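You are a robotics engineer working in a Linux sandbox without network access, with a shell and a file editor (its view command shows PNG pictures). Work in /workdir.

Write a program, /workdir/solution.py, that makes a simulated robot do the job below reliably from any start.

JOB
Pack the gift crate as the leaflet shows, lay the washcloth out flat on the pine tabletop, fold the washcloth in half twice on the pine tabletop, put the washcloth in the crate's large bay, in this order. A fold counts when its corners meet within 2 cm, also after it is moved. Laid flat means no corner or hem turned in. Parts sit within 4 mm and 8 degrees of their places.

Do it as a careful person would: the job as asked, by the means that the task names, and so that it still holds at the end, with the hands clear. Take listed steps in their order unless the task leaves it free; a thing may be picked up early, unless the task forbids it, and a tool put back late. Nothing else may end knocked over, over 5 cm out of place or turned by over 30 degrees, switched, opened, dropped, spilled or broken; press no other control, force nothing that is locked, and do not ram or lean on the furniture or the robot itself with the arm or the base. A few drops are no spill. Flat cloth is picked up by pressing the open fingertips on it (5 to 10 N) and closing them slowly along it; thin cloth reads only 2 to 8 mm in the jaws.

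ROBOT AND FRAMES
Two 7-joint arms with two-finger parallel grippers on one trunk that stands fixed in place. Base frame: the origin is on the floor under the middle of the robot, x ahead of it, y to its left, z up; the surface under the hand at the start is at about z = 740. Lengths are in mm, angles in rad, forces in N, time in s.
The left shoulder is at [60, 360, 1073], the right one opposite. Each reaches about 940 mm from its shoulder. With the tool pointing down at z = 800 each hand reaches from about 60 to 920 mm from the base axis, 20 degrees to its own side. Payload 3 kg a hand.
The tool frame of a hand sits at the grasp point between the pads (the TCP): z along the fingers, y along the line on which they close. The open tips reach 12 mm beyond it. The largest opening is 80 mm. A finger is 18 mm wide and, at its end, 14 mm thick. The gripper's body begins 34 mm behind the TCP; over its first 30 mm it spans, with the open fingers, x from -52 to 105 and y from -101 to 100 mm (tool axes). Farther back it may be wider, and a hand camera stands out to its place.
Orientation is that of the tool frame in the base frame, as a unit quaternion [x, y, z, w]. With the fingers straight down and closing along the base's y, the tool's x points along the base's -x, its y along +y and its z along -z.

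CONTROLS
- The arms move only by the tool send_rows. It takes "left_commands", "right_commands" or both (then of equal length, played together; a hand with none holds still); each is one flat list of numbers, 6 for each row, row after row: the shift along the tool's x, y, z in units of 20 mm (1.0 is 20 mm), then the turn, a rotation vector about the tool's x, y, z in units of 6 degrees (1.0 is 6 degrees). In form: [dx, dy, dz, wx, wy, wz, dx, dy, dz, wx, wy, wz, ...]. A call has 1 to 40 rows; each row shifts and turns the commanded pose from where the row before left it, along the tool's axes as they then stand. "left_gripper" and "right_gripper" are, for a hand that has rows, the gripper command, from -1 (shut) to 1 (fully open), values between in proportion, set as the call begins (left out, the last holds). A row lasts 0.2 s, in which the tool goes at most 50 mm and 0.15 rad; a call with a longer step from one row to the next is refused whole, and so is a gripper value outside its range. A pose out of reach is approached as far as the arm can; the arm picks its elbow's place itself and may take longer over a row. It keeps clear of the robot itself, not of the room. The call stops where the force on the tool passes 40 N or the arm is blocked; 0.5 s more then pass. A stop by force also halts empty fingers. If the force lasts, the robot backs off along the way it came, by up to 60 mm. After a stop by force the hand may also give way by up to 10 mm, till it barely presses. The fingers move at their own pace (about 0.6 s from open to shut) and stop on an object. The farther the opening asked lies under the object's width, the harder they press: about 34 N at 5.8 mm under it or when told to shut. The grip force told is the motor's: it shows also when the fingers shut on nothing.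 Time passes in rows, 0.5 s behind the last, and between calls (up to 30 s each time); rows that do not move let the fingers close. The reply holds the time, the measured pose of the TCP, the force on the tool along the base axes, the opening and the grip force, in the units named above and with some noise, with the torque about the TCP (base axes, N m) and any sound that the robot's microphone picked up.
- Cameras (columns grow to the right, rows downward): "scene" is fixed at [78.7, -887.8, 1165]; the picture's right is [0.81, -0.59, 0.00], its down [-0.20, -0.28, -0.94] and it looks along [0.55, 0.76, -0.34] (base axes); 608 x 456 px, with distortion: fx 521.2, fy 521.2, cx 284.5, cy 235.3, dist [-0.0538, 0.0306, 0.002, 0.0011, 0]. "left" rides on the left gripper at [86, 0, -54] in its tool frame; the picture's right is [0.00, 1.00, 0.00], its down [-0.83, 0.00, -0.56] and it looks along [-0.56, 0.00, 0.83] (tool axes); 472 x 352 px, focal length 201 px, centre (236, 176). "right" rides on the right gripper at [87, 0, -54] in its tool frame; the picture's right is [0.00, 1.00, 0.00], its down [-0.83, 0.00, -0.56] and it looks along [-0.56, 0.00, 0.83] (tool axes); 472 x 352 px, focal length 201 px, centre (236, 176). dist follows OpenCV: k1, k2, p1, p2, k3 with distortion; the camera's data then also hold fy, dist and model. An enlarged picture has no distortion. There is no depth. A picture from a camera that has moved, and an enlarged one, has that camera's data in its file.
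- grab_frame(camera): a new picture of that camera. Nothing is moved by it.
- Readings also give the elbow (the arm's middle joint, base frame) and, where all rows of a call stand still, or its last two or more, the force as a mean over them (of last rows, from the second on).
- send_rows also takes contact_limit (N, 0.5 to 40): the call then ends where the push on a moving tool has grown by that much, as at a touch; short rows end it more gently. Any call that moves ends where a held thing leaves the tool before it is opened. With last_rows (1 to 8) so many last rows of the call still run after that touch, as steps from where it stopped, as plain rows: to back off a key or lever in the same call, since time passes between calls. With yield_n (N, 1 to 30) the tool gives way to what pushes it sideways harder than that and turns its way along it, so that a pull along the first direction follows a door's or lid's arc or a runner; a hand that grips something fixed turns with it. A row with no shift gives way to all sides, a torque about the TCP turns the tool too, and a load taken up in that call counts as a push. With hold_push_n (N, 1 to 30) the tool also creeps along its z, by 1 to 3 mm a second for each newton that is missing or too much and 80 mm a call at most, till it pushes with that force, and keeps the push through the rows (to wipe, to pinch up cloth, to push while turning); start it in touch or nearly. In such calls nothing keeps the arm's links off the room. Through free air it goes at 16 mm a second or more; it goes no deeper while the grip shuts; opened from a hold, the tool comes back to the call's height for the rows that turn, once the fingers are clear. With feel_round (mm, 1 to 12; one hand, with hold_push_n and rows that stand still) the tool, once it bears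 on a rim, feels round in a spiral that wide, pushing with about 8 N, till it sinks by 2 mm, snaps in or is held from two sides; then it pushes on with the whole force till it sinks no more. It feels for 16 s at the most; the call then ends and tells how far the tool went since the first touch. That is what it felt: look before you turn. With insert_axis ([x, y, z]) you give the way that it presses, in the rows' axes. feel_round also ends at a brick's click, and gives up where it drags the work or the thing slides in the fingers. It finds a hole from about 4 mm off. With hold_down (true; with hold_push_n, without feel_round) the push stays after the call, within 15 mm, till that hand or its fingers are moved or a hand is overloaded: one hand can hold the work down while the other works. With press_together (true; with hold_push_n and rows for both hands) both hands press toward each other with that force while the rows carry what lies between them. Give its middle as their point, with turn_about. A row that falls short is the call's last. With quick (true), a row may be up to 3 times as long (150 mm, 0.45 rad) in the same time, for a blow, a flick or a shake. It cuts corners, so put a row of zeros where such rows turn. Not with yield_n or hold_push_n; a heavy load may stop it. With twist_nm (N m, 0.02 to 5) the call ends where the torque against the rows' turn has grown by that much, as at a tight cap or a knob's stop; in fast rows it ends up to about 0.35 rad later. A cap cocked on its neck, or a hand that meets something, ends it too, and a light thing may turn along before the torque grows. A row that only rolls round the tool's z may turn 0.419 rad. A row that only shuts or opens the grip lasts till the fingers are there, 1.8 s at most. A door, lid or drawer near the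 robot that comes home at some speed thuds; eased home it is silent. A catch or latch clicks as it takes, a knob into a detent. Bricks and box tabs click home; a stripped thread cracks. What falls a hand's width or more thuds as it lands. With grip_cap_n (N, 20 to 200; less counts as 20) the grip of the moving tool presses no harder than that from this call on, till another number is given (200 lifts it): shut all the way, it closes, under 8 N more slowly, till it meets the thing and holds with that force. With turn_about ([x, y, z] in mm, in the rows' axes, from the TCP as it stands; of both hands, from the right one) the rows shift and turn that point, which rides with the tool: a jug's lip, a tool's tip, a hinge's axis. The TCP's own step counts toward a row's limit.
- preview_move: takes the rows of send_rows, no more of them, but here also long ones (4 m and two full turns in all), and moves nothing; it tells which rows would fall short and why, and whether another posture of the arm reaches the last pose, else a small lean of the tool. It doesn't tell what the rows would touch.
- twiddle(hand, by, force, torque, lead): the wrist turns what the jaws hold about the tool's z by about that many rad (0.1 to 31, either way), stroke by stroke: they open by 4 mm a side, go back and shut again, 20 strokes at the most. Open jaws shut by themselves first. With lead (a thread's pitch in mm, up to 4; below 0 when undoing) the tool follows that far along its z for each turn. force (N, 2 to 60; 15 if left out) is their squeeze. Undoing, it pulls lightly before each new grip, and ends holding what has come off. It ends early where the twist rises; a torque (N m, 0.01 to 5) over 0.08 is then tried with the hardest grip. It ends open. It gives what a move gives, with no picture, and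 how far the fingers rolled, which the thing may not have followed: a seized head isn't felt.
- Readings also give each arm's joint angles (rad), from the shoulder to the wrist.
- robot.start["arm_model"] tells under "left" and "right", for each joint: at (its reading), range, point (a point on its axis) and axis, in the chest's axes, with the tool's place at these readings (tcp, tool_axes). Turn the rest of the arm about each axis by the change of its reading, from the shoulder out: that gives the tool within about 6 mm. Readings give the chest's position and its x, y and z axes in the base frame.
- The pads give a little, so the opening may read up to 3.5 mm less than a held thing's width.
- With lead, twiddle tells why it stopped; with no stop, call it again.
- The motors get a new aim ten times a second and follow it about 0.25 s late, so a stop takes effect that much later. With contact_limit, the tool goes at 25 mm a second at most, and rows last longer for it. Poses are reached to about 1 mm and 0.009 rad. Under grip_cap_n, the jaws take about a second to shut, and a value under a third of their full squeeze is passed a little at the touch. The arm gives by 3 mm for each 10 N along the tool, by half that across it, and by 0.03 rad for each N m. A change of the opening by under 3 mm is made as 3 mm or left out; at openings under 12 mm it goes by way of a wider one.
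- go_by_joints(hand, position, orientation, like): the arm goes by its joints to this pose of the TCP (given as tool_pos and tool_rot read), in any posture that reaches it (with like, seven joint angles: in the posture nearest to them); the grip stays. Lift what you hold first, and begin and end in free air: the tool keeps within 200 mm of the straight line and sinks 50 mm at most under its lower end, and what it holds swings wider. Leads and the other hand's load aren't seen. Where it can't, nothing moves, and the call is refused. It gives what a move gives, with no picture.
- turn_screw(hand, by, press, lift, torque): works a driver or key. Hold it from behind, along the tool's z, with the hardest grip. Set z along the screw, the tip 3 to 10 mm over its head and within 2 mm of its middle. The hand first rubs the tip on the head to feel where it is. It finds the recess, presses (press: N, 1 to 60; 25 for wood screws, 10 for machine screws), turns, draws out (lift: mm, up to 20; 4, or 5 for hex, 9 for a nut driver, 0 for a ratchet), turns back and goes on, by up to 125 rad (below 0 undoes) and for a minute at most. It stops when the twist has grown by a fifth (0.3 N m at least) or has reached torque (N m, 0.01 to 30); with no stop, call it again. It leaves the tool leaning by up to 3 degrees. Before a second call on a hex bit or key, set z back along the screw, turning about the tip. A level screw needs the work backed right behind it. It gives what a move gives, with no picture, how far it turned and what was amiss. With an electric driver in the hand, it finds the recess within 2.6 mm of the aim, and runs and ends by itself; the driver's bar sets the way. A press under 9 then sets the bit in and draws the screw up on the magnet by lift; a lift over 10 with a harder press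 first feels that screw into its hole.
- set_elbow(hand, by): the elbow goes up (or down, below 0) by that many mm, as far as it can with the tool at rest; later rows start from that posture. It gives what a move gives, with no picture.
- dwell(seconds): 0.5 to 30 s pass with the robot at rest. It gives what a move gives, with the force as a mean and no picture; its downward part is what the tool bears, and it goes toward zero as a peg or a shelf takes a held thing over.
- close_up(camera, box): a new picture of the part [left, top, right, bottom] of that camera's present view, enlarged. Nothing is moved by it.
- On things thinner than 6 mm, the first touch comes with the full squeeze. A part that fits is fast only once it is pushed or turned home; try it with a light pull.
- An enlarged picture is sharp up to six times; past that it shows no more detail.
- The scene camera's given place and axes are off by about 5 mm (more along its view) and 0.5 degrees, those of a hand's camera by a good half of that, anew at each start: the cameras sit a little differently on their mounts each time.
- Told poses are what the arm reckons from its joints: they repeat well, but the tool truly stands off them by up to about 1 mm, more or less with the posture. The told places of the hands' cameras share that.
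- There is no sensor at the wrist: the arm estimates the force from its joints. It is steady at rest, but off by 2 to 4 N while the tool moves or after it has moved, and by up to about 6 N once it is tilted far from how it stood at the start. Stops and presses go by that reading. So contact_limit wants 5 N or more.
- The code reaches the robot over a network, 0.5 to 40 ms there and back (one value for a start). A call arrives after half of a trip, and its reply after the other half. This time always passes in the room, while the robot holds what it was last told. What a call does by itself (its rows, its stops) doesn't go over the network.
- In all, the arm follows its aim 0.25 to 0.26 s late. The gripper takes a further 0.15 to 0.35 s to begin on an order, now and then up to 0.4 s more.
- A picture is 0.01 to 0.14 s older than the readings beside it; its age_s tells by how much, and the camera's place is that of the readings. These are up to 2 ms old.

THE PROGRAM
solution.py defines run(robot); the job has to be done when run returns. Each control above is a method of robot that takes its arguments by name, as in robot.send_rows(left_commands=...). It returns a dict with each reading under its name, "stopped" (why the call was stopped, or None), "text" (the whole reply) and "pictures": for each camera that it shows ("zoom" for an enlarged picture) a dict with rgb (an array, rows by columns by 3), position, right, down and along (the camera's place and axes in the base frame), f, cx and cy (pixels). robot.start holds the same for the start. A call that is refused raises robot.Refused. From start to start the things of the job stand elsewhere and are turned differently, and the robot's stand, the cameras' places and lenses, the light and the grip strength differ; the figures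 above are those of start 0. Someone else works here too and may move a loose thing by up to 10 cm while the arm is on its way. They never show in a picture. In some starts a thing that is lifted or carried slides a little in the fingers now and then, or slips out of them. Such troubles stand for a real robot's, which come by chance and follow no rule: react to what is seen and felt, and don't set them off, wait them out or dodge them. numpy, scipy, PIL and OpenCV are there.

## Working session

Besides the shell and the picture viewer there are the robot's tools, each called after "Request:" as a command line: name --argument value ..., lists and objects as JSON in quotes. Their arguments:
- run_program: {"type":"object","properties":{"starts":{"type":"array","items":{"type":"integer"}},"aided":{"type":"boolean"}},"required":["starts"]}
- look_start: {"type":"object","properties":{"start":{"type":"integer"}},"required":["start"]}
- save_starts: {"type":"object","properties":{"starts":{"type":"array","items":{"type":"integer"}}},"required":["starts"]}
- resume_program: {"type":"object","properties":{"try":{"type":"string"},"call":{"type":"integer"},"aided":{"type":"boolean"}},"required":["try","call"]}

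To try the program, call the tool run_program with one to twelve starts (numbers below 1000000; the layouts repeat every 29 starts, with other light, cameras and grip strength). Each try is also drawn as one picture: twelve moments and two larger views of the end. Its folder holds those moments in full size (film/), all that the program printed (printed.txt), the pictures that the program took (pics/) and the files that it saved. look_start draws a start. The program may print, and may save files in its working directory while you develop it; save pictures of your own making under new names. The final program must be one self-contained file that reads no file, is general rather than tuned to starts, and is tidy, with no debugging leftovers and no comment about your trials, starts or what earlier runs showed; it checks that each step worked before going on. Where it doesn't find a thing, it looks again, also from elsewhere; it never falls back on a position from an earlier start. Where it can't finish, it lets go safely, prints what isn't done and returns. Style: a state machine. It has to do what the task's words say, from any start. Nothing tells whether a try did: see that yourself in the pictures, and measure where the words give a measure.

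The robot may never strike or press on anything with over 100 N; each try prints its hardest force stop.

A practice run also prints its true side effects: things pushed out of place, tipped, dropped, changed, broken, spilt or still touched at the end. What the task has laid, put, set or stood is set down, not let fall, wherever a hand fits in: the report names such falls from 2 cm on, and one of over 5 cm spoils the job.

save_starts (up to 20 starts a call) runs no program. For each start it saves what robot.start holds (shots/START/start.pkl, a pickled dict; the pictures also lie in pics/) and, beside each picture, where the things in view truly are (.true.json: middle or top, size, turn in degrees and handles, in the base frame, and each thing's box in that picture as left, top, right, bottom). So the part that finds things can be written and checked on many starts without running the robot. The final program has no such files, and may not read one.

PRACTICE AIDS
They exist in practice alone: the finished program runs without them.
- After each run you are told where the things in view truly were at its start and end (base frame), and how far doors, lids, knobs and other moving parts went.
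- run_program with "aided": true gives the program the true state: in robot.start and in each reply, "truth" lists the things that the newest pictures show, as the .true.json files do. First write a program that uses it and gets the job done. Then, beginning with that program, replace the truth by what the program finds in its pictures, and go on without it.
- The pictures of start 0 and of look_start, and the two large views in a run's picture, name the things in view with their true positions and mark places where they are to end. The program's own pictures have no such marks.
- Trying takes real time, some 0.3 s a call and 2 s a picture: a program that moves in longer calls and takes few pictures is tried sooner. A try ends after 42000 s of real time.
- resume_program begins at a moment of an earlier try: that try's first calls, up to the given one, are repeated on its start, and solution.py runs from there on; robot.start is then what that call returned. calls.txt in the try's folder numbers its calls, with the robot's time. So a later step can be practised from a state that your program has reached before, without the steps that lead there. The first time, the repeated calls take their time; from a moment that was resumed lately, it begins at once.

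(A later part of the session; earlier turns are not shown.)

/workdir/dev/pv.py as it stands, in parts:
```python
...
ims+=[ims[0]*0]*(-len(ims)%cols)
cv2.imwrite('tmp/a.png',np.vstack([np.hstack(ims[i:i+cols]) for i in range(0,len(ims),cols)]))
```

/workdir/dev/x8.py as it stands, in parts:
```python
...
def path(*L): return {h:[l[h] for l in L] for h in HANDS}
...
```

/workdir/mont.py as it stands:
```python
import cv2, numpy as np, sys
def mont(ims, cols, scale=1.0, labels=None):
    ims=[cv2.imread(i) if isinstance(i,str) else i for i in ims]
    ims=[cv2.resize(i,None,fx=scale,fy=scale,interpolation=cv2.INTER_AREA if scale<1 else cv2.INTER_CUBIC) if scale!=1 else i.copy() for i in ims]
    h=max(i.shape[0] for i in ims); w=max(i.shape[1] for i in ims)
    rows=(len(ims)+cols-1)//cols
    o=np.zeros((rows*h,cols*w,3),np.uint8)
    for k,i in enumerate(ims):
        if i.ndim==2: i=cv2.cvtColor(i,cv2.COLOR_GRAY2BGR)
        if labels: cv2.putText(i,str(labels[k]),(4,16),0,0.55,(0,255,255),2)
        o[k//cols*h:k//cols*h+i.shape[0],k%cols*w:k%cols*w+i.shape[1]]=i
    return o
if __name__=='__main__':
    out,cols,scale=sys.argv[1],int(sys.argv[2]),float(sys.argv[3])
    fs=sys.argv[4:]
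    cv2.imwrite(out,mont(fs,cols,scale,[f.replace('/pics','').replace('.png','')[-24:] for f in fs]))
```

Request:
run_program --starts '[200,201,202,203,204,205,206,207,208,209,218,228]'

```text
start 200: the program ran to its end; ended at 467 s after 242 calls; force stops 0; side effects: none; picture: runs/023_start200/film.png
truly, at the start (base frame, mm): crate divider middle [693.0, -230.0, 771.0], turned -12.0 degrees; bubble bath bottle middle [626.0, -370.0, 782.0], turned -130.0 degrees; lip balm middle [653.0, -311.0, 769.0], turned -19.0 degrees; guest soap middle [742.0, -394.0, 760.0], turned -30.0 degrees; gift ball middle [536.0, -235.0, 765.0], turned 141.0 degrees; gift ball middle [832.0, -373.0, 765.0], turned -113.0 degrees; gift ball middle [730.0, -314.0, 765.0], turned 15.0 degrees; washcloth middle [724.0, 243.0, 759.0], its own corners [[770.0, 329.0, 743.0], [668.0, 266.0, 743.0], [742.0, 73.0, 743.0], [835.0, 243.0, 743.0]], 35% lying open; pine tabletop top [798.0, -10.0, 740.0], turned -90.0 degrees; crate's large bay top [642.0, -75.0, 745.0], turned -90.0 degrees; divider rest middle [693.0, -230.0, 749.0], turned -102.0 degrees; pine gift crate middle [706.0, -75.0, 760.0], turned -90.0 degrees; leaflet middle [982.0, -200.0, 873.0], turned -90.0 degrees
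truly, at the end (base frame, mm): crate divider middle [741.0, -67.0, 772.0], turned -90.0 degrees; bubble bath bottle middle [836.0, 0.0, 806.0], turned -85.0 degrees; lip balm middle [837.0, -50.0, 793.0], turned 72.0 degrees; guest soap middle [838.0, -118.0, 784.0], turned 90.0 degrees; gift ball middle [777.0, -2.0, 789.0], turned 6.0 degrees; gift ball middle [777.0, -65.0, 789.0], turned -113.0 degrees; gift ball middle [777.0, -128.0, 789.0], turned 29.0 degrees; washcloth middle [642.0, -74.0, 759.0], its own corners [[572.0, 0.0, 761.0], [582.0, 1.0, 756.0], [579.0, 0.0, 750.0], [578.0, -7.0, 767.0]], 26% lying open; crate's large bay top [644.0, -66.0, 745.0], turned -90.0 degrees
truly, parts that move: light switch rocker turns from -7 (shut) to 7 (open) degrees: 7 at the start, 7 to 7 on the way, 7 at the end
insert: the divider does not go in
The job is done.

start 201: the program ran to its end; ended at 437 s after 219 calls; force stops 0; side effects: none; picture: runs/023_start201/film.png
truly, at the start (base frame, mm): crate divider middle [502.0, -273.0, 771.0], turned 4.0 degrees; bubble bath bottle middle [611.0, -360.0, 782.0], turned 179.0 degrees; lip balm middle [704.0, -447.0, 769.0], turned -43.0 degrees; guest soap middle [661.0, -307.0, 760.0], turned 17.0 degrees; gift ball middle [462.0, -361.0, 765.0], turned -88.0 degrees; gift ball middle [394.0, -448.0, 765.0], turned -77.0 degrees; gift ball middle [496.0, -441.0, 765.0], turned -67.0 degrees; washcloth middle [566.0, 202.0, 758.0], its own corners [[545.0, 289.0, 743.0], [504.0, 195.0, 743.0], [666.0, 57.0, 743.0], [658.0, 274.0, 744.0]], 36% lying open; pine tabletop top [648.0, -60.0, 740.0], turned -90.0 degrees; crate's large bay top [492.0, -125.0, 745.0], turned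 -90.0 degrees; divider rest middle [502.0, -273.0, 749.0], turned -86.0 degrees; pine gift crate middle [556.0, -125.0, 760.0], turned -90.0 degrees; leaflet middle [832.0, -250.0, 873.0], turned -90.0 degrees; light switch rocker middle [934.0, -430.0, 1193.0], turned to 7.0 degrees (shut -7.0, open 7.0)
truly, at the end (base frame, mm): crate divider middle [587.0, -123.0, 772.0], turned -90.0 degrees; bubble bath bottle middle [685.0, -58.0, 806.0], turned 179.0 degrees; lip balm middle [685.0, -107.0, 793.0], turned -45.0 degrees; guest soap middle [683.0, -175.0, 784.0], turned -90.0 degrees; gift ball middle [624.0, -60.0, 789.0], turned -12.0 degrees; gift ball middle [624.0, -122.0, 789.0], turned 74.0 degrees; gift ball middle [624.0, -186.0, 789.0], turned -66.0 degrees; washcloth middle [488.0, -129.0, 758.0], its own corners [[417.0, -54.0, 761.0], [422.0, -55.0, 755.0], [423.0, -57.0, 749.0], [434.0, -56.0, 767.0]], 27% lying open; pine tabletop top [648.0, -60.0, 740.0], turned -90.0 degrees; crate's large bay top [491.0, -123.0, 745.0], turned -90.0 degrees; divider rest middle [502.0, -273.0, 749.0], turned -85.0 degrees
truly, parts that move: light switch rocker turns from -7 (shut) to 7 (open) degrees: 7 at the start, 7 to 7 on the way, 7 at the end
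The job is done.

start 202: the program ran to its end; ended at 418 s after 212 calls; force stops 0; side effects: none; picture: runs/023_start202/film.png
truly, at the start (base frame, mm): crate divider middle [661.0, -220.0, 771.0], turned -5.0 degrees; bubble bath bottle middle [666.0, -289.0, 782.0], turned -84.0 degrees; lip balm middle [579.0, -289.0, 769.0], turned -45.0 degrees; guest soap middle [732.0, -376.0, 760.0], turned -146.0 degrees; gift ball middle [508.0, -377.0, 765.0], turned 32.0 degrees; gift ball middle [822.0, -290.0, 765.0], turned 49.0 degrees; gift ball middle [629.0, -348.0, 765.0], turned 176.0 degrees; washcloth middle [720.0, 276.0, 760.0], its own corners [[768.0, 373.0, 743.0], [675.0, 308.0, 744.0], [679.0, 112.0, 743.0], [832.0, 260.0, 743.0]], 35% lying open; pine tabletop top [798.0, -10.0, 740.0], turned -90.0 degrees; crate's large bay top [642.0, -75.0, 745.0], turned -90.0 degrees; divider rest middle [661.0, -220.0, 749.0], turned -95.0 degrees; pine gift crate middle [706.0, -75.0, 760.0], turned -90.0 degrees
truly, at the end (base frame, mm): crate divider middle [739.0, -74.0, 772.0], turned 90.0 degrees; bubble bath bottle middle [834.0, -9.0, 806.0], turned -24.0 degrees; lip balm middle [834.0, -60.0, 793.0], turned 0.0 degrees; guest soap middle [835.0, -128.0, 784.0], turned 90.0 degrees; gift ball middle [775.0, -13.0, 789.0], turned 62.0 degrees; gift ball middle [776.0, -75.0, 789.0], turned 48.0 degrees; gift ball middle [773.0, -138.0, 789.0], turned 161.0 degrees; washcloth middle [637.0, -82.0, 759.0], its own corners [[569.0, -7.0, 761.0], [576.0, -4.0, 756.0], [575.0, -7.0, 750.0], [578.0, -13.0, 767.0]], 27% lying open; pine tabletop top [798.0, -10.0, 740.0], turned -90.0 degrees; crate's large bay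 top [642.0, -75.0, 745.0], turned -90.0 degrees
truly, parts that move: light switch rocker turns from -7 (shut) to 7 (open) degrees: 7 at the start, 7 to 7 on the way, 7 at the end
The job is done.

start 203: the program ran to its end; ended at 434 s after 219 calls; force stops 0; side effects: none; picture: runs/023_start203/film.png
truly, at the start (base frame, mm): crate divider middle [552.0, -239.0, 771.0], turned -4.0 degrees; bubble bath bottle middle [559.0, -401.0, 782.0], turned -49.0 degrees; lip balm middle [371.0, -346.0, 769.0], turned 141.0 degrees; guest soap middle [638.0, -342.0, 760.0], turned -145.0 degrees; gift ball middle [451.0, -399.0, 765.0], turned 143.0 degrees; gift ball middle [539.0, -325.0, 765.0], turned 0.0 degrees; gift ball middle [400.0, -240.0, 765.0], turned -77.0 degrees; washcloth middle [616.0, 260.0, 759.0], its own corners [[591.0, 371.0, 743.0], [556.0, 265.0, 743.0], [688.0, 100.0, 743.0], [717.0, 312.0, 744.0]], 35% lying open; pine tabletop top [648.0, -10.0, 740.0], turned -90.0 degrees; crate's large bay top [492.0, -75.0, 745.0], turned -90.0 degrees; divider rest middle [552.0, -239.0, 749.0], turned -94.0 degrees; pine gift crate middle [556.0, -75.0, 760.0], turned -90.0 degrees
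truly, at the end (base frame, mm): crate divider middle [589.0, -74.0, 772.0], turned -90.0 degrees; bubble bath bottle middle [685.0, -10.0, 806.0], turned -53.0 degrees; lip balm middle [685.0, -60.0, 793.0], turned 155.0 degrees; guest soap middle [686.0, -127.0, 784.0], turned 90.0 degrees; gift ball middle [626.0, -13.0, 789.0], turned -126.0 degrees; gift ball middle [625.0, -76.0, 789.0], turned 90.0 degrees; gift ball middle [625.0, -139.0, 789.0], turned -62.0 degrees; washcloth middle [486.0, -85.0, 760.0], its own corners [[424.0, -7.0, 760.0], [420.0, -10.0, 756.0], [420.0, -12.0, 750.0], [424.0, -23.0, 767.0]], 26% lying open; pine tabletop top [648.0, -10.0, 740.0], turned -90.0 degrees; crate's large bay top [492.0, -75.0, 745.0], turned -90.0 degrees
truly, parts that move: light switch rocker turns from -7 (shut) to 7 (open) degrees: 7 at the start, 7 to 7 on the way, 7 at the end
The job is done.

start 204: the program ran to its end; ended at 692 s after 366 calls; force stops 1, the hardest at 40 N; side effects: none; picture: runs/023_start204/film.png
truly, at the start (base frame, mm): crate divider middle [414.0, -280.0, 771.0], turned -5.0 degrees; bubble bath bottle middle [516.0, -386.0, 782.0], turned 3.0 degrees; lip balm middle [576.0, -344.0, 769.0], turned 27.0 degrees; guest soap middle [610.0, -295.0, 760.0], turned -12.0 degrees; gift ball middle [362.0, -450.0, 765.0], turned -147.0 degrees; gift ball middle [578.0, -425.0, 765.0], turned -75.0 degrees; gift ball middle [360.0, -369.0, 765.0], turned -42.0 degrees; washcloth middle [561.0, 172.0, 758.0], its own corners [[558.0, 283.0, 743.0], [501.0, 186.0, 743.0], [591.0, 1.0, 743.0], [675.0, 207.0, 744.0]], 37% lying open; pine tabletop top [598.0, -60.0, 740.0], turned -90.0 degrees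; crate's large bay top [442.0, -125.0, 745.0], turned -90.0 degrees; pine gift crate middle [506.0, -125.0, 760.0], turned -90.0 degrees; divider rest middle [414.0, -280.0, 749.0], turned -95.0 degrees; leaflet middle [782.0, -250.0, 873.0], turned -90.0 degrees; light switch rocker middle [884.0, -430.0, 1193.0], turned to 7.0 degrees (shut -7.0, open 7.0)
truly, at the end (base frame, mm): crate divider middle [540.0, -119.0, 772.0], turned -90.0 degrees; bubble bath bottle middle [637.0, -53.0, 806.0], turned 3.0 degrees; lip balm middle [636.0, -102.0, 793.0], turned 27.0 degrees; guest soap middle [635.0, -170.0, 784.0], turned -90.0 degrees; gift ball middle [577.0, -55.0, 789.0], turned -87.0 degrees; gift ball middle [575.0, -119.0, 789.0], turned -75.0 degrees; gift ball middle [575.0, -181.0, 789.0], turned -117.0 degrees; washcloth middle [439.0, 186.0, 752.0], its own corners [[414.0, 392.0, 744.0], [407.0, 180.0, 743.0], [387.0, 46.0, 745.0], [392.0, 116.0, 743.0]], 45% lying open; crate's large bay top [443.0, -119.0, 745.0], turned -90.0 degrees; divider rest middle [414.0, -280.0, 749.0], turned -95.0 degrees
truly, parts that move: light switch rocker turns from -7 (shut) to 7 (open) degrees: 7 at the start, 7 to 7 on the way, 7 at the end
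insert: the divider does not go in
spread: the hands cannot both get at the hem
spread: it did not work to lay the washcloth flat
spread: the hands cannot both get at the hem
spread: the hands cannot both get at the hem
spread: the hands cannot both get at the hem
spread: the hands cannot both get at the hem
spread: the hands cannot both get at the hem
Not done: lay the washcloth flat, fold it once, fold it twice, put it in the bay

start 205: the program ran to its end; ended at 413 s after 212 calls; force stops 0; side effects: none; picture: runs/023_start205/film.png
truly, at the start (base frame, mm): crate divider middle [647.0, -170.0, 771.0], turned 1.0 degrees; bubble bath bottle middle [792.0, -260.0, 782.0], turned 146.0 degrees; lip balm middle [718.0, -333.0, 769.0], turned 89.0 degrees; guest soap middle [709.0, -268.0, 760.0], turned 25.0 degrees; gift ball middle [494.0, -235.0, 765.0], turned -117.0 degrees; gift ball middle [583.0, -364.0, 765.0], turned -78.0 degrees; gift ball middle [509.0, -315.0, 765.0], turned 4.0 degrees; washcloth middle [645.0, 304.0, 759.0], its own corners [[634.0, 399.0, 743.0], [580.0, 305.0, 743.0], [721.0, 145.0, 743.0], [745.0, 359.0, 746.0]], 37% lying open; pine tabletop top [748.0, 40.0, 740.0], turned -90.0 degrees; crate's large bay top [592.0, -25.0, 745.0], turned -90.0 degrees; divider rest middle [647.0, -170.0, 749.0], turned -89.0 degrees; pine gift crate middle [656.0, -25.0, 760.0], turned -90.0 degrees
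truly, at the end (base frame, mm): crate divider middle [688.0, -24.0, 772.0], turned 90.0 degrees; bubble bath bottle middle [782.0, 43.0, 806.0], turned -154.0 degrees; lip balm middle [785.0, -7.0, 793.0], turned 60.0 degrees; guest soap middle [784.0, -76.0, 784.0], turned 90.0 degrees; gift ball middle [723.0, 40.0, 789.0], turned -72.0 degrees; gift ball middle [723.0, -24.0, 789.0], turned -62.0 degrees; gift ball middle [723.0, -87.0, 789.0], turned 4.0 degrees; washcloth middle [592.0, -26.0, 758.0], its own corners [[516.0, 41.0, 760.0], [524.0, 44.0, 755.0], [521.0, 44.0, 749.0], [534.0, 45.0, 767.0]], 27% lying open; pine tabletop top [748.0, 40.0, 740.0], turned -90.0 degrees; crate's large bay top [591.0, -25.0, 745.0], turned -90.0 degrees
truly, parts that move: light switch rocker turns from -7 (shut) to 7 (open) degrees: 7 at the start, 7 to 7 on the way, 7 at the end
The job is done.

start 206: the program ran to its end; ended at 419 s after 209 calls; force stops 0; side effects: none; picture: runs/023_start206/film.png
truly, at the start (base frame, mm): crate divider middle [529.0, -230.0, 771.0], turned -7.0 degrees; bubble bath bottle middle [531.0, -342.0, 782.0], turned -22.0 degrees; lip balm middle [394.0, -315.0, 769.0], turned -159.0 degrees; guest soap middle [633.0, -303.0, 760.0], turned -127.0 degrees; gift ball middle [382.0, -388.0, 765.0], turned -42.0 degrees; gift ball middle [607.0, -390.0, 765.0], turned 98.0 degrees; gift ball middle [460.0, -297.0, 765.0], turned -177.0 degrees; washcloth middle [537.0, 279.0, 758.0], its own corners [[522.0, 375.0, 743.0], [474.0, 275.0, 743.0], [621.0, 121.0, 743.0], [629.0, 342.0, 744.0]], 37% lying open; pine tabletop top [648.0, -10.0, 740.0], turned -90.0 degrees; crate's large bay top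 [492.0, -75.0, 745.0], turned -90.0 degrees; divider rest middle [529.0, -230.0, 749.0], turned -97.0 degrees; pine gift crate middle [556.0, -75.0, 760.0], turned -90.0 degrees; leaflet middle [832.0, -200.0, 873.0], turned -90.0 degrees
truly, at the end (base frame, mm): crate divider middle [588.0, -75.0, 772.0], turned -90.0 degrees; bubble bath bottle middle [685.0, -9.0, 806.0], turned -22.0 degrees; lip balm middle [685.0, -59.0, 793.0], turned -159.0 degrees; guest soap middle [683.0, -127.0, 784.0], turned -90.0 degrees; gift ball middle [625.0, -12.0, 789.0], turned 2.0 degrees; gift ball middle [624.0, -75.0, 789.0], turned 99.0 degrees; gift ball middle [624.0, -139.0, 789.0], turned 168.0 degrees; washcloth middle [486.0, -80.0, 758.0], its own corners [[414.0, -9.0, 760.0], [416.0, -8.0, 755.0], [419.0, -7.0, 749.0], [422.0, -19.0, 766.0]], 27% lying open; pine tabletop top [648.0, -10.0, 740.0], turned -90.0 degrees; crate's large bay top [491.0, -75.0, 745.0], turned -90.0 degrees
The job is done.

start 207: the program ran to its end; ended at 453 s after 240 calls; force stops 0; side effects: none; picture: runs/023_start207/film.png
truly, at the start (base frame, mm): crate divider middle [553.0, -228.0, 771.0], turned -1.0 degrees; bubble bath bottle middle [568.0, -406.0, 782.0], turned 153.0 degrees; lip balm middle [635.0, -381.0, 769.0], turned -91.0 degrees; guest soap middle [701.0, -270.0, 760.0], turned 30.0 degrees; gift ball middle [498.0, -303.0, 765.0], turned 121.0 degrees; gift ball middle [741.0, -337.0, 765.0], turned 0.0 degrees; gift ball middle [604.0, -318.0, 765.0], turned 65.0 degrees; washcloth middle [600.0, 254.0, 759.0], its own corners [[618.0, 344.0, 743.0], [537.0, 273.0, 743.0], [628.0, 81.0, 743.0], [710.0, 279.0,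 744.0]], 37% lying open; pine tabletop top [698.0, -10.0, 740.0], turned -90.0 degrees; crate's large bay top [542.0, -75.0, 745.0], turned -90.0 degrees; divider rest middle [553.0, -228.0, 749.0], turned -91.0 degrees; pine gift crate middle [606.0, -75.0, 760.0], turned -90.0 degrees; leaflet middle [882.0, -200.0, 873.0], turned -90.0 degrees; light switch rocker middle [984.0, -380.0, 1193.0], turned to 7.0 degrees (shut -7.0, open 7.0)
truly, at the end (base frame, mm): crate divider middle [639.0, -67.0, 772.0], turned -90.0 degrees; bubble bath bottle middle [735.0, -2.0, 806.0], turned 153.0 degrees; lip balm middle [736.0, -52.0, 793.0], turned -93.0 degrees; guest soap middle [735.0, -120.0, 784.0], turned -90.0 degrees; gift ball middle [676.0, -4.0, 789.0], turned 166.0 degrees; gift ball middle [676.0, -68.0, 789.0], turned 15.0 degrees; gift ball middle [674.0, -130.0, 789.0], turned 64.0 degrees; washcloth middle [543.0, -73.0, 758.0], its own corners [[471.0, 0.0, 762.0], [480.0, 3.0, 756.0], [479.0, 2.0, 751.0], [482.0, -5.0, 767.0]], 27% lying open; crate's large bay top [543.0, -68.0, 745.0], turned -90.0 degrees
truly, parts that move: light switch rocker turns from -7 (shut) to 7 (open) degrees: 7 at the start, 7 to 7 on the way, 7 at the end
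insert: the divider does not go in
The job is done.

start 208: the program ran to its end; ended at 464 s after 239 calls; force stops 0; side effects: none; picture: runs/023_start208/film.png
truly, at the start (base frame, mm): crate divider middle [604.0, -137.0, 771.0], turned -4.0 degrees; bubble bath bottle middle [545.0, -300.0, 782.0], turned 22.0 degrees; lip balm middle [567.0, -235.0, 769.0], turned -47.0 degrees; guest soap middle [626.0, -233.0, 760.0], turned -128.0 degrees; gift ball middle [450.0, -268.0, 765.0], turned 36.0 degrees; gift ball middle [732.0, -239.0, 765.0], turned 100.0 degrees; gift ball middle [444.0, -142.0, 765.0], turned 90.0 degrees; washcloth middle [586.0, 372.0, 759.0], its own corners [[573.0, 469.0, 744.0], [524.0, 377.0, 743.0], [639.0, 209.0, 743.0], [686.0, 432.0, 747.0]], 36% lying open; pine tabletop top [698.0, 90.0, 740.0], turned -90.0 degrees; crate's large bay top [541.0, 25.0, 745.0], turned -90.0 degrees; divider rest middle [604.0, -137.0, 749.0], turned -94.0 degrees; pine gift crate middle [606.0, 25.0, 760.0], turned -90.0 degrees; leaflet middle [882.0, -100.0, 873.0], turned -90.0 degrees
truly, at the end (base frame, mm): crate divider middle [638.0, 25.0, 772.0], turned -90.0 degrees; bubble bath bottle middle [734.0, 92.0, 806.0], turned 127.0 degrees; lip balm middle [735.0, 41.0, 793.0], turned 30.0 degrees; guest soap middle [733.0, -26.0, 784.0], turned 90.0 degrees; gift ball middle [675.0, 89.0, 789.0], turned 96.0 degrees; gift ball middle [673.0, 26.0, 789.0], turned 115.0 degrees; gift ball middle [673.0, -37.0, 789.0], turned 104.0 degrees; washcloth middle [541.0, 20.0, 758.0], its own corners [[467.0, 91.0, 760.0], [479.0, 93.0, 755.0], [477.0, 93.0, 749.0], [482.0, 91.0, 769.0]], 28% lying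 open; pine tabletop top [698.0, 90.0, 740.0], turned -90.0 degrees; crate's large bay top [541.0, 25.0, 745.0], turned -90.0 degrees
truly, parts that move: light switch rocker turns from -7 (shut) to 7 (open) degrees: 7 at the start, 7 to 7 on the way, 7 at the end
carry: the crate does not show where it was
The job is done.

start 209: the program ran to its end; ended at 833 s after 397 calls; force stops 2, the hardest at 40 N; side effects: none; picture: runs/023_start209/film.png
truly, at the start (base frame, mm): crate divider middle [588.0, -225.0, 771.0], turned 2.0 degrees; bubble bath bottle middle [566.0, -405.0, 782.0], turned -175.0 degrees; lip balm middle [635.0, -278.0, 769.0], turned -152.0 degrees; guest soap middle [719.0, -307.0, 760.0], turned -4.0 degrees; gift ball middle [554.0, -333.0, 765.0], turned 156.0 degrees; gift ball middle [734.0, -370.0, 765.0], turned -154.0 degrees; gift ball middle [448.0, -305.0, 765.0], turned -110.0 degrees; washcloth middle [593.0, 240.0, 759.0], its own corners [[577.0, 329.0, 743.0], [529.0, 234.0, 743.0], [681.0, 88.0, 743.0], [686.0, 300.0, 743.0]], 36% lying open; pine tabletop top [698.0, -10.0, 740.0], turned -90.0 degrees; crate's large bay top [542.0, -75.0, 745.0], turned -90.0 degrees; divider rest middle [588.0, -225.0, 749.0], turned -88.0 degrees; light switch rocker middle [984.0, -380.0, 1193.0], turned to 7.0 degrees (shut -7.0, open 7.0); leaflet middle [882.0, -200.0, 873.0], turned -90.0 degrees; pine gift crate middle [606.0, -75.0, 760.0], turned -90.0 degrees
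truly, at the end (base frame, mm): crate divider middle [639.0, -76.0, 772.0], turned -90.0 degrees; bubble bath bottle middle [735.0, -9.0, 806.0], turned -175.0 degrees; lip balm middle [734.0, -60.0, 793.0], turned -153.0 degrees; guest soap middle [736.0, -127.0, 784.0], turned -90.0 degrees; gift ball middle [676.0, -13.0, 789.0], turned -159.0 degrees; gift ball middle [675.0, -75.0, 789.0], turned -139.0 degrees; gift ball middle [675.0, -138.0, 789.0], turned -124.0 degrees; washcloth middle [536.0, -85.0, 759.0], its own corners [[476.0, -13.0, 755.0], [473.0, -13.0, 749.0], [472.0, -18.0, 770.0], [469.0, -8.0, 760.0]], 26% lying open; pine tabletop top [698.0, -10.0, 740.0], turned -90.0 degrees; crate's large bay top [542.0, -75.0, 745.0], turned -90.0 degrees
truly, parts that move: light switch rocker turns from -7 (shut) to 7 (open) degrees: 7 at the start, 7 to 7 on the way, 7 at the end
spread: the left hand has no proper hold of the washcloth
spread: it did not work to lay the washcloth flat
spread: it did not work to lay the washcloth flat
spread: it did not work to lay the washcloth flat
The job is done.

start 218: the program ran to its end; ended at 527 s after 269 calls; force stops 0; side effects: none; picture: runs/023_start218/film.png
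truly, at the start (base frame, mm): crate divider middle [701.0, -72.0, 771.0], turned -6.0 degrees; bubble bath bottle middle [739.0, -204.0, 782.0], turned 50.0 degrees; lip balm middle [652.0, -136.0, 769.0], turned -178.0 degrees; guest soap middle [831.0, -220.0, 760.0], turned 45.0 degrees; gift ball middle [540.0, -236.0, 765.0], turned -83.0 degrees; gift ball middle [660.0, -220.0, 765.0], turned -6.0 degrees; gift ball middle [823.0, -139.0, 765.0], turned -85.0 degrees; washcloth middle [686.0, 403.0, 759.0], its own corners [[700.0, 491.0, 743.0], [626.0, 417.0, 743.0], [715.0, 228.0, 743.0], [791.0, 433.0, 744.0]], 37% lying open; pine tabletop top [798.0, 140.0, 740.0], turned -90.0 degrees; crate's large bay top [641.0, 75.0, 745.0], turned -90.0 degrees; divider rest middle [701.0, -72.0, 749.0], turned -96.0 degrees; pine gift crate middle [706.0, 75.0, 760.0], turned -90.0 degrees
truly, at the end (base frame, mm): crate divider middle [737.0, 75.0, 772.0], turned -90.0 degrees; bubble bath bottle middle [832.0, 141.0, 806.0], turned 52.0 degrees; lip balm middle [833.0, 90.0, 793.0], turned -177.0 degrees; guest soap middle [834.0, 23.0, 784.0], turned -90.0 degrees; gift ball middle [773.0, 138.0, 789.0], turned -53.0 degrees; gift ball middle [772.0, 73.0, 789.0], turned -111.0 degrees; gift ball middle [774.0, 12.0, 789.0], turned -56.0 degrees; washcloth middle [638.0, 69.0, 758.0], its own corners [[566.0, 138.0, 761.0], [568.0, 142.0, 756.0], [568.0, 142.0, 751.0], [582.0, 138.0, 767.0]], 27% lying open; pine tabletop top [798.0, 140.0, 740.0], turned -90.0 degrees; crate's large bay top [640.0, 73.0, 745.0], turned -90.0 degrees
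truly, parts that move: light switch rocker turns from -7 (shut) to 7 (open) degrees: 7 at the start, 7 to 7 on the way, 7 at the end
carry: the crate does not show where it was
The job is done.

start 228: the program ran to its end; ended at 600 s after 300 calls; force stops 0; side effects: none; picture: runs/023_start228/film.png
truly, at the start (base frame, mm): crate divider middle [707.0, -83.0, 771.0], turned 7.0 degrees; bubble bath bottle middle [780.0, -170.0, 782.0], turned 39.0 degrees; lip balm middle [724.0, -251.0, 769.0], turned -149.0 degrees; guest soap middle [528.0, -244.0, 760.0], turned -17.0 degrees; gift ball middle [632.0, -190.0, 765.0], turned 36.0 degrees; gift ball middle [714.0, -165.0, 765.0], turned -172.0 degrees; gift ball middle [522.0, -101.0, 765.0], turned 149.0 degrees; washcloth middle [696.0, 398.0, 757.0], its own corners [[725.0, 491.0, 743.0], [634.0, 425.0, 743.0], [693.0, 222.0, 743.0], [820.0, 410.0, 743.0]], 41% lying open; pine tabletop top [798.0, 140.0, 740.0], turned -90.0 degrees; crate's large bay top [641.0, 75.0, 745.0], turned -90.0 degrees; pine gift crate middle [706.0, 75.0, 760.0], turned -90.0 degrees
truly, at the end (base frame, mm): crate divider middle [736.0, 76.0, 772.0], turned -90.0 degrees; bubble bath bottle middle [831.0, 142.0, 806.0], turned 39.0 degrees; lip balm middle [831.0, 90.0, 793.0], turned -165.0 degrees; guest soap middle [831.0, 22.0, 784.0], turned 90.0 degrees; gift ball middle [771.0, 138.0, 789.0], turned 96.0 degrees; gift ball middle [770.0, 74.0, 789.0], turned 120.0 degrees; gift ball middle [770.0, 11.0, 789.0], turned 84.0 degrees; washcloth middle [641.0, 66.0, 758.0], its own corners [[564.0, 134.0, 761.0], [575.0, 138.0, 755.0], [576.0, 137.0, 750.0], [578.0, 134.0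, 767.0]], 28% lying open; pine tabletop top [798.0, 140.0, 740.0], turned -90.0 degrees; crate's large bay top [639.0, 75.0, 745.0], turned -90.0 degrees
truly, parts that move: light switch rocker turns from -7 (shut) to 7 (open) degrees: 7 at the start, 7 to 7 on the way, 7 at the end
carry: the crate does not show where it was
pick: the blue ball is not where it was
spread: the right hand has no proper hold of the washcloth
The job is done.
```

```bash
cd /workdir; cp solution.py tmp/sol_023.py; ls runs/023_start204 | head; sed -n '38,75p' runs/023_start200/calls.txt | cut -c1-200; ls runs/023_start204/pics | grep png | tr '\n' ' ' | cut -c1-3000 | sed 's/.png//g'
```

```text
calls.txt
film
film.png
pics
printed.txt
solution.py
38 55.7 s close_up
39 66.2 s send_rows
40 66.2 s close_up
41 68.6 s send_rows
42 69.7 s send_rows
43 70.6 s send_rows
44 74.2 s send_rows
45 74.2 s close_up
46 75.6 s send_rows
47 75.6 s close_up
48 76.4 s send_rows
49 78.5 s send_rows
50 79.4 s send_rows
51 82.6 s send_rows
52 86.2 s send_rows
53 89.0 s send_rows
54 90.4 s send_rows
55 91.8 s send_rows
56 92.9 s send_rows
57 98.0 s send_rows
58 98.0 s grab_frame
59 100.8 s grab_frame
60 102.9 s send_rows
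61 102.9 s close_up
62 103.0 s close_up
63 105.9 s send_rows
64 105.9 s close_up
65 108.0 s send_rows
66 108.0 s close_up
67 118.2 s send_rows
68 118.2 s close_up
69 120.6 s send_rows
70 121.9 s send_rows
71 123.1 s send_rows
72 126.7 s send_rows
73 126.8 s close_up
74 128.1 s send_rows
75 128.1 s close_up
000_left 000_right 000_scene 005_right 006_left 008_zoom 011_zoom 013_zoom 016_zoom 018_zoom 021_zoom 023_zoom 025_zoom 029_zoom 032_zoom 034_zoom 037_zoom 039_zoom 043_zoom 046_zoom 048_zoom 051_zoom 057_zoom 059_zoom 071_right 072_left 074_zoom 075_zoom 078_zoom 080_zoom 083_zoom 089_zoom 091_zoom 100_zoom 106_zoom 113_zoom 119_zoom 128_zoom 134_zoom 141_zoom 147_zoom 154_zoom 160_zoom 166_zoom 172_zoom 179_zoom 181_zoom 182_zoom 187_left 188_zoom 196_left 197_zoom 202_left 203_zoom 215_left 216_zoom 235_left 236_zoom 241_left 242_zoom 253_left 254_zoom 265_left 266_zoom 274_left 275_zoom 280_left 281_zoom 292_left 293_zoom 299_left 300_zoom 306_left 307_zoom 319_left 320_zoom 331_left 332_zoom 338_left 339_zoom 344_left 345_zoom 356_left 357_zoom 365_left 366_zoom 372_left 373_zoom 378_left 379_zoom 391_left 392_zoom 399_left 400_zoom 407_left 408_zoom 
```

```bash
cd /workdir; cat > dev/fv.py <<'E'
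# fv.py RUN START first last cols size : survey zooms of a run without trace
import sys,glob,os,cv2,numpy as np
d='runs/%s_start%s/pics/'%tuple(sys.argv[1:3]); a,b,cols,size=map(int,sys.argv[3:7]); ims=[]
for n in range(a,b+1):
    if os.path.exists(d+'%03d_left.png'%(n-1)) and os.path.exists(d+'%03d_zoom.png'%n):
        im=cv2.imread(d+'%03d_zoom.png'%n); im=cv2.resize(np.uint8(np.clip(im*(240/np.percentile(im,99.5)),0,255)),(size,size*3//4),interpolation=cv2.INTER_AREA)
        cv2.putText(im,str(n),(3,14),0,.5,(255,255,0),1); ims.append(im)
ims+=[ims[0]*0]*(-len(ims)%cols)
cv2.imwrite('tmp/a.png',np.vstack([np.hstack(ims[i:i+cols]) for i in range(0,len(ims),cols)]))
E
python3 dev/fv.py 023 204 185 410 7 220; cat dev/util.py; cat runs/023_start204/pics/188_zoom.json
```

```text
import sys,glob,pickle,os
sys.path[:0]=['/workdir','/workdir/dev']
import numpy as np, cv2
from mont import mont
np.set_printoptions(precision=2,suppress=True,linewidth=170)
def src(): return ''.join(open(f).read() for f in sorted(glob.glob('/workdir/src/*.py')))
def lp(f):
    p=pickle.load(open(f,'rb')); p['rgb']=cv2.imdecode(p['rgb'],1); return p
def rundir(n):
    n,_,s=str(n).partition('.')
    return sorted(glob.glob('/workdir/runs/%03d_*'%int(n)+('t'+s if s else '')))[0]
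def overlay(v,lines,size=440,pad=8,gain=True):
    px=np.vstack([v.pixels(l).reshape(-1,2) for l in lines if len(l)]); lo=np.maximum(px.min(0)-pad,-5); hi=np.minimum(px.max(0)+pad,[477,357]); k=size/max(hi-lo)
    im=cv2.warpAffine(v.rgb[...,::-1],np.array([[k,0,-lo[0]*k],[0,k,-lo[1]*k]]),tuple(np.int32((hi-lo)*k)),flags=cv2.INTER_CUBIC)
    if gain: im=np.uint8(np.clip(im*(230/max(np.percentile(im,99),1)),0,255))
    for l,c in zip(lines,((0,255,0),(255,0,255),(255,255,0),(0,0,255))):
        for a in (v.pixels(l.mean(1))-lo)*k: cv2.circle(im,tuple(np.int32(a*16)),18,c,-1,cv2.LINE_AA,4)
    return im
{"position": [436.3, 169.4, 1132.9], "right": [-0.0029, 1.0, -0.0012], "down": [0.9386, 0.0031, 0.3451], "along": [0.3451, -0.0001, -0.9386], "f": 501.8, "cx": 272.2, "cy": 188.5, "age_s": 0.041}
```

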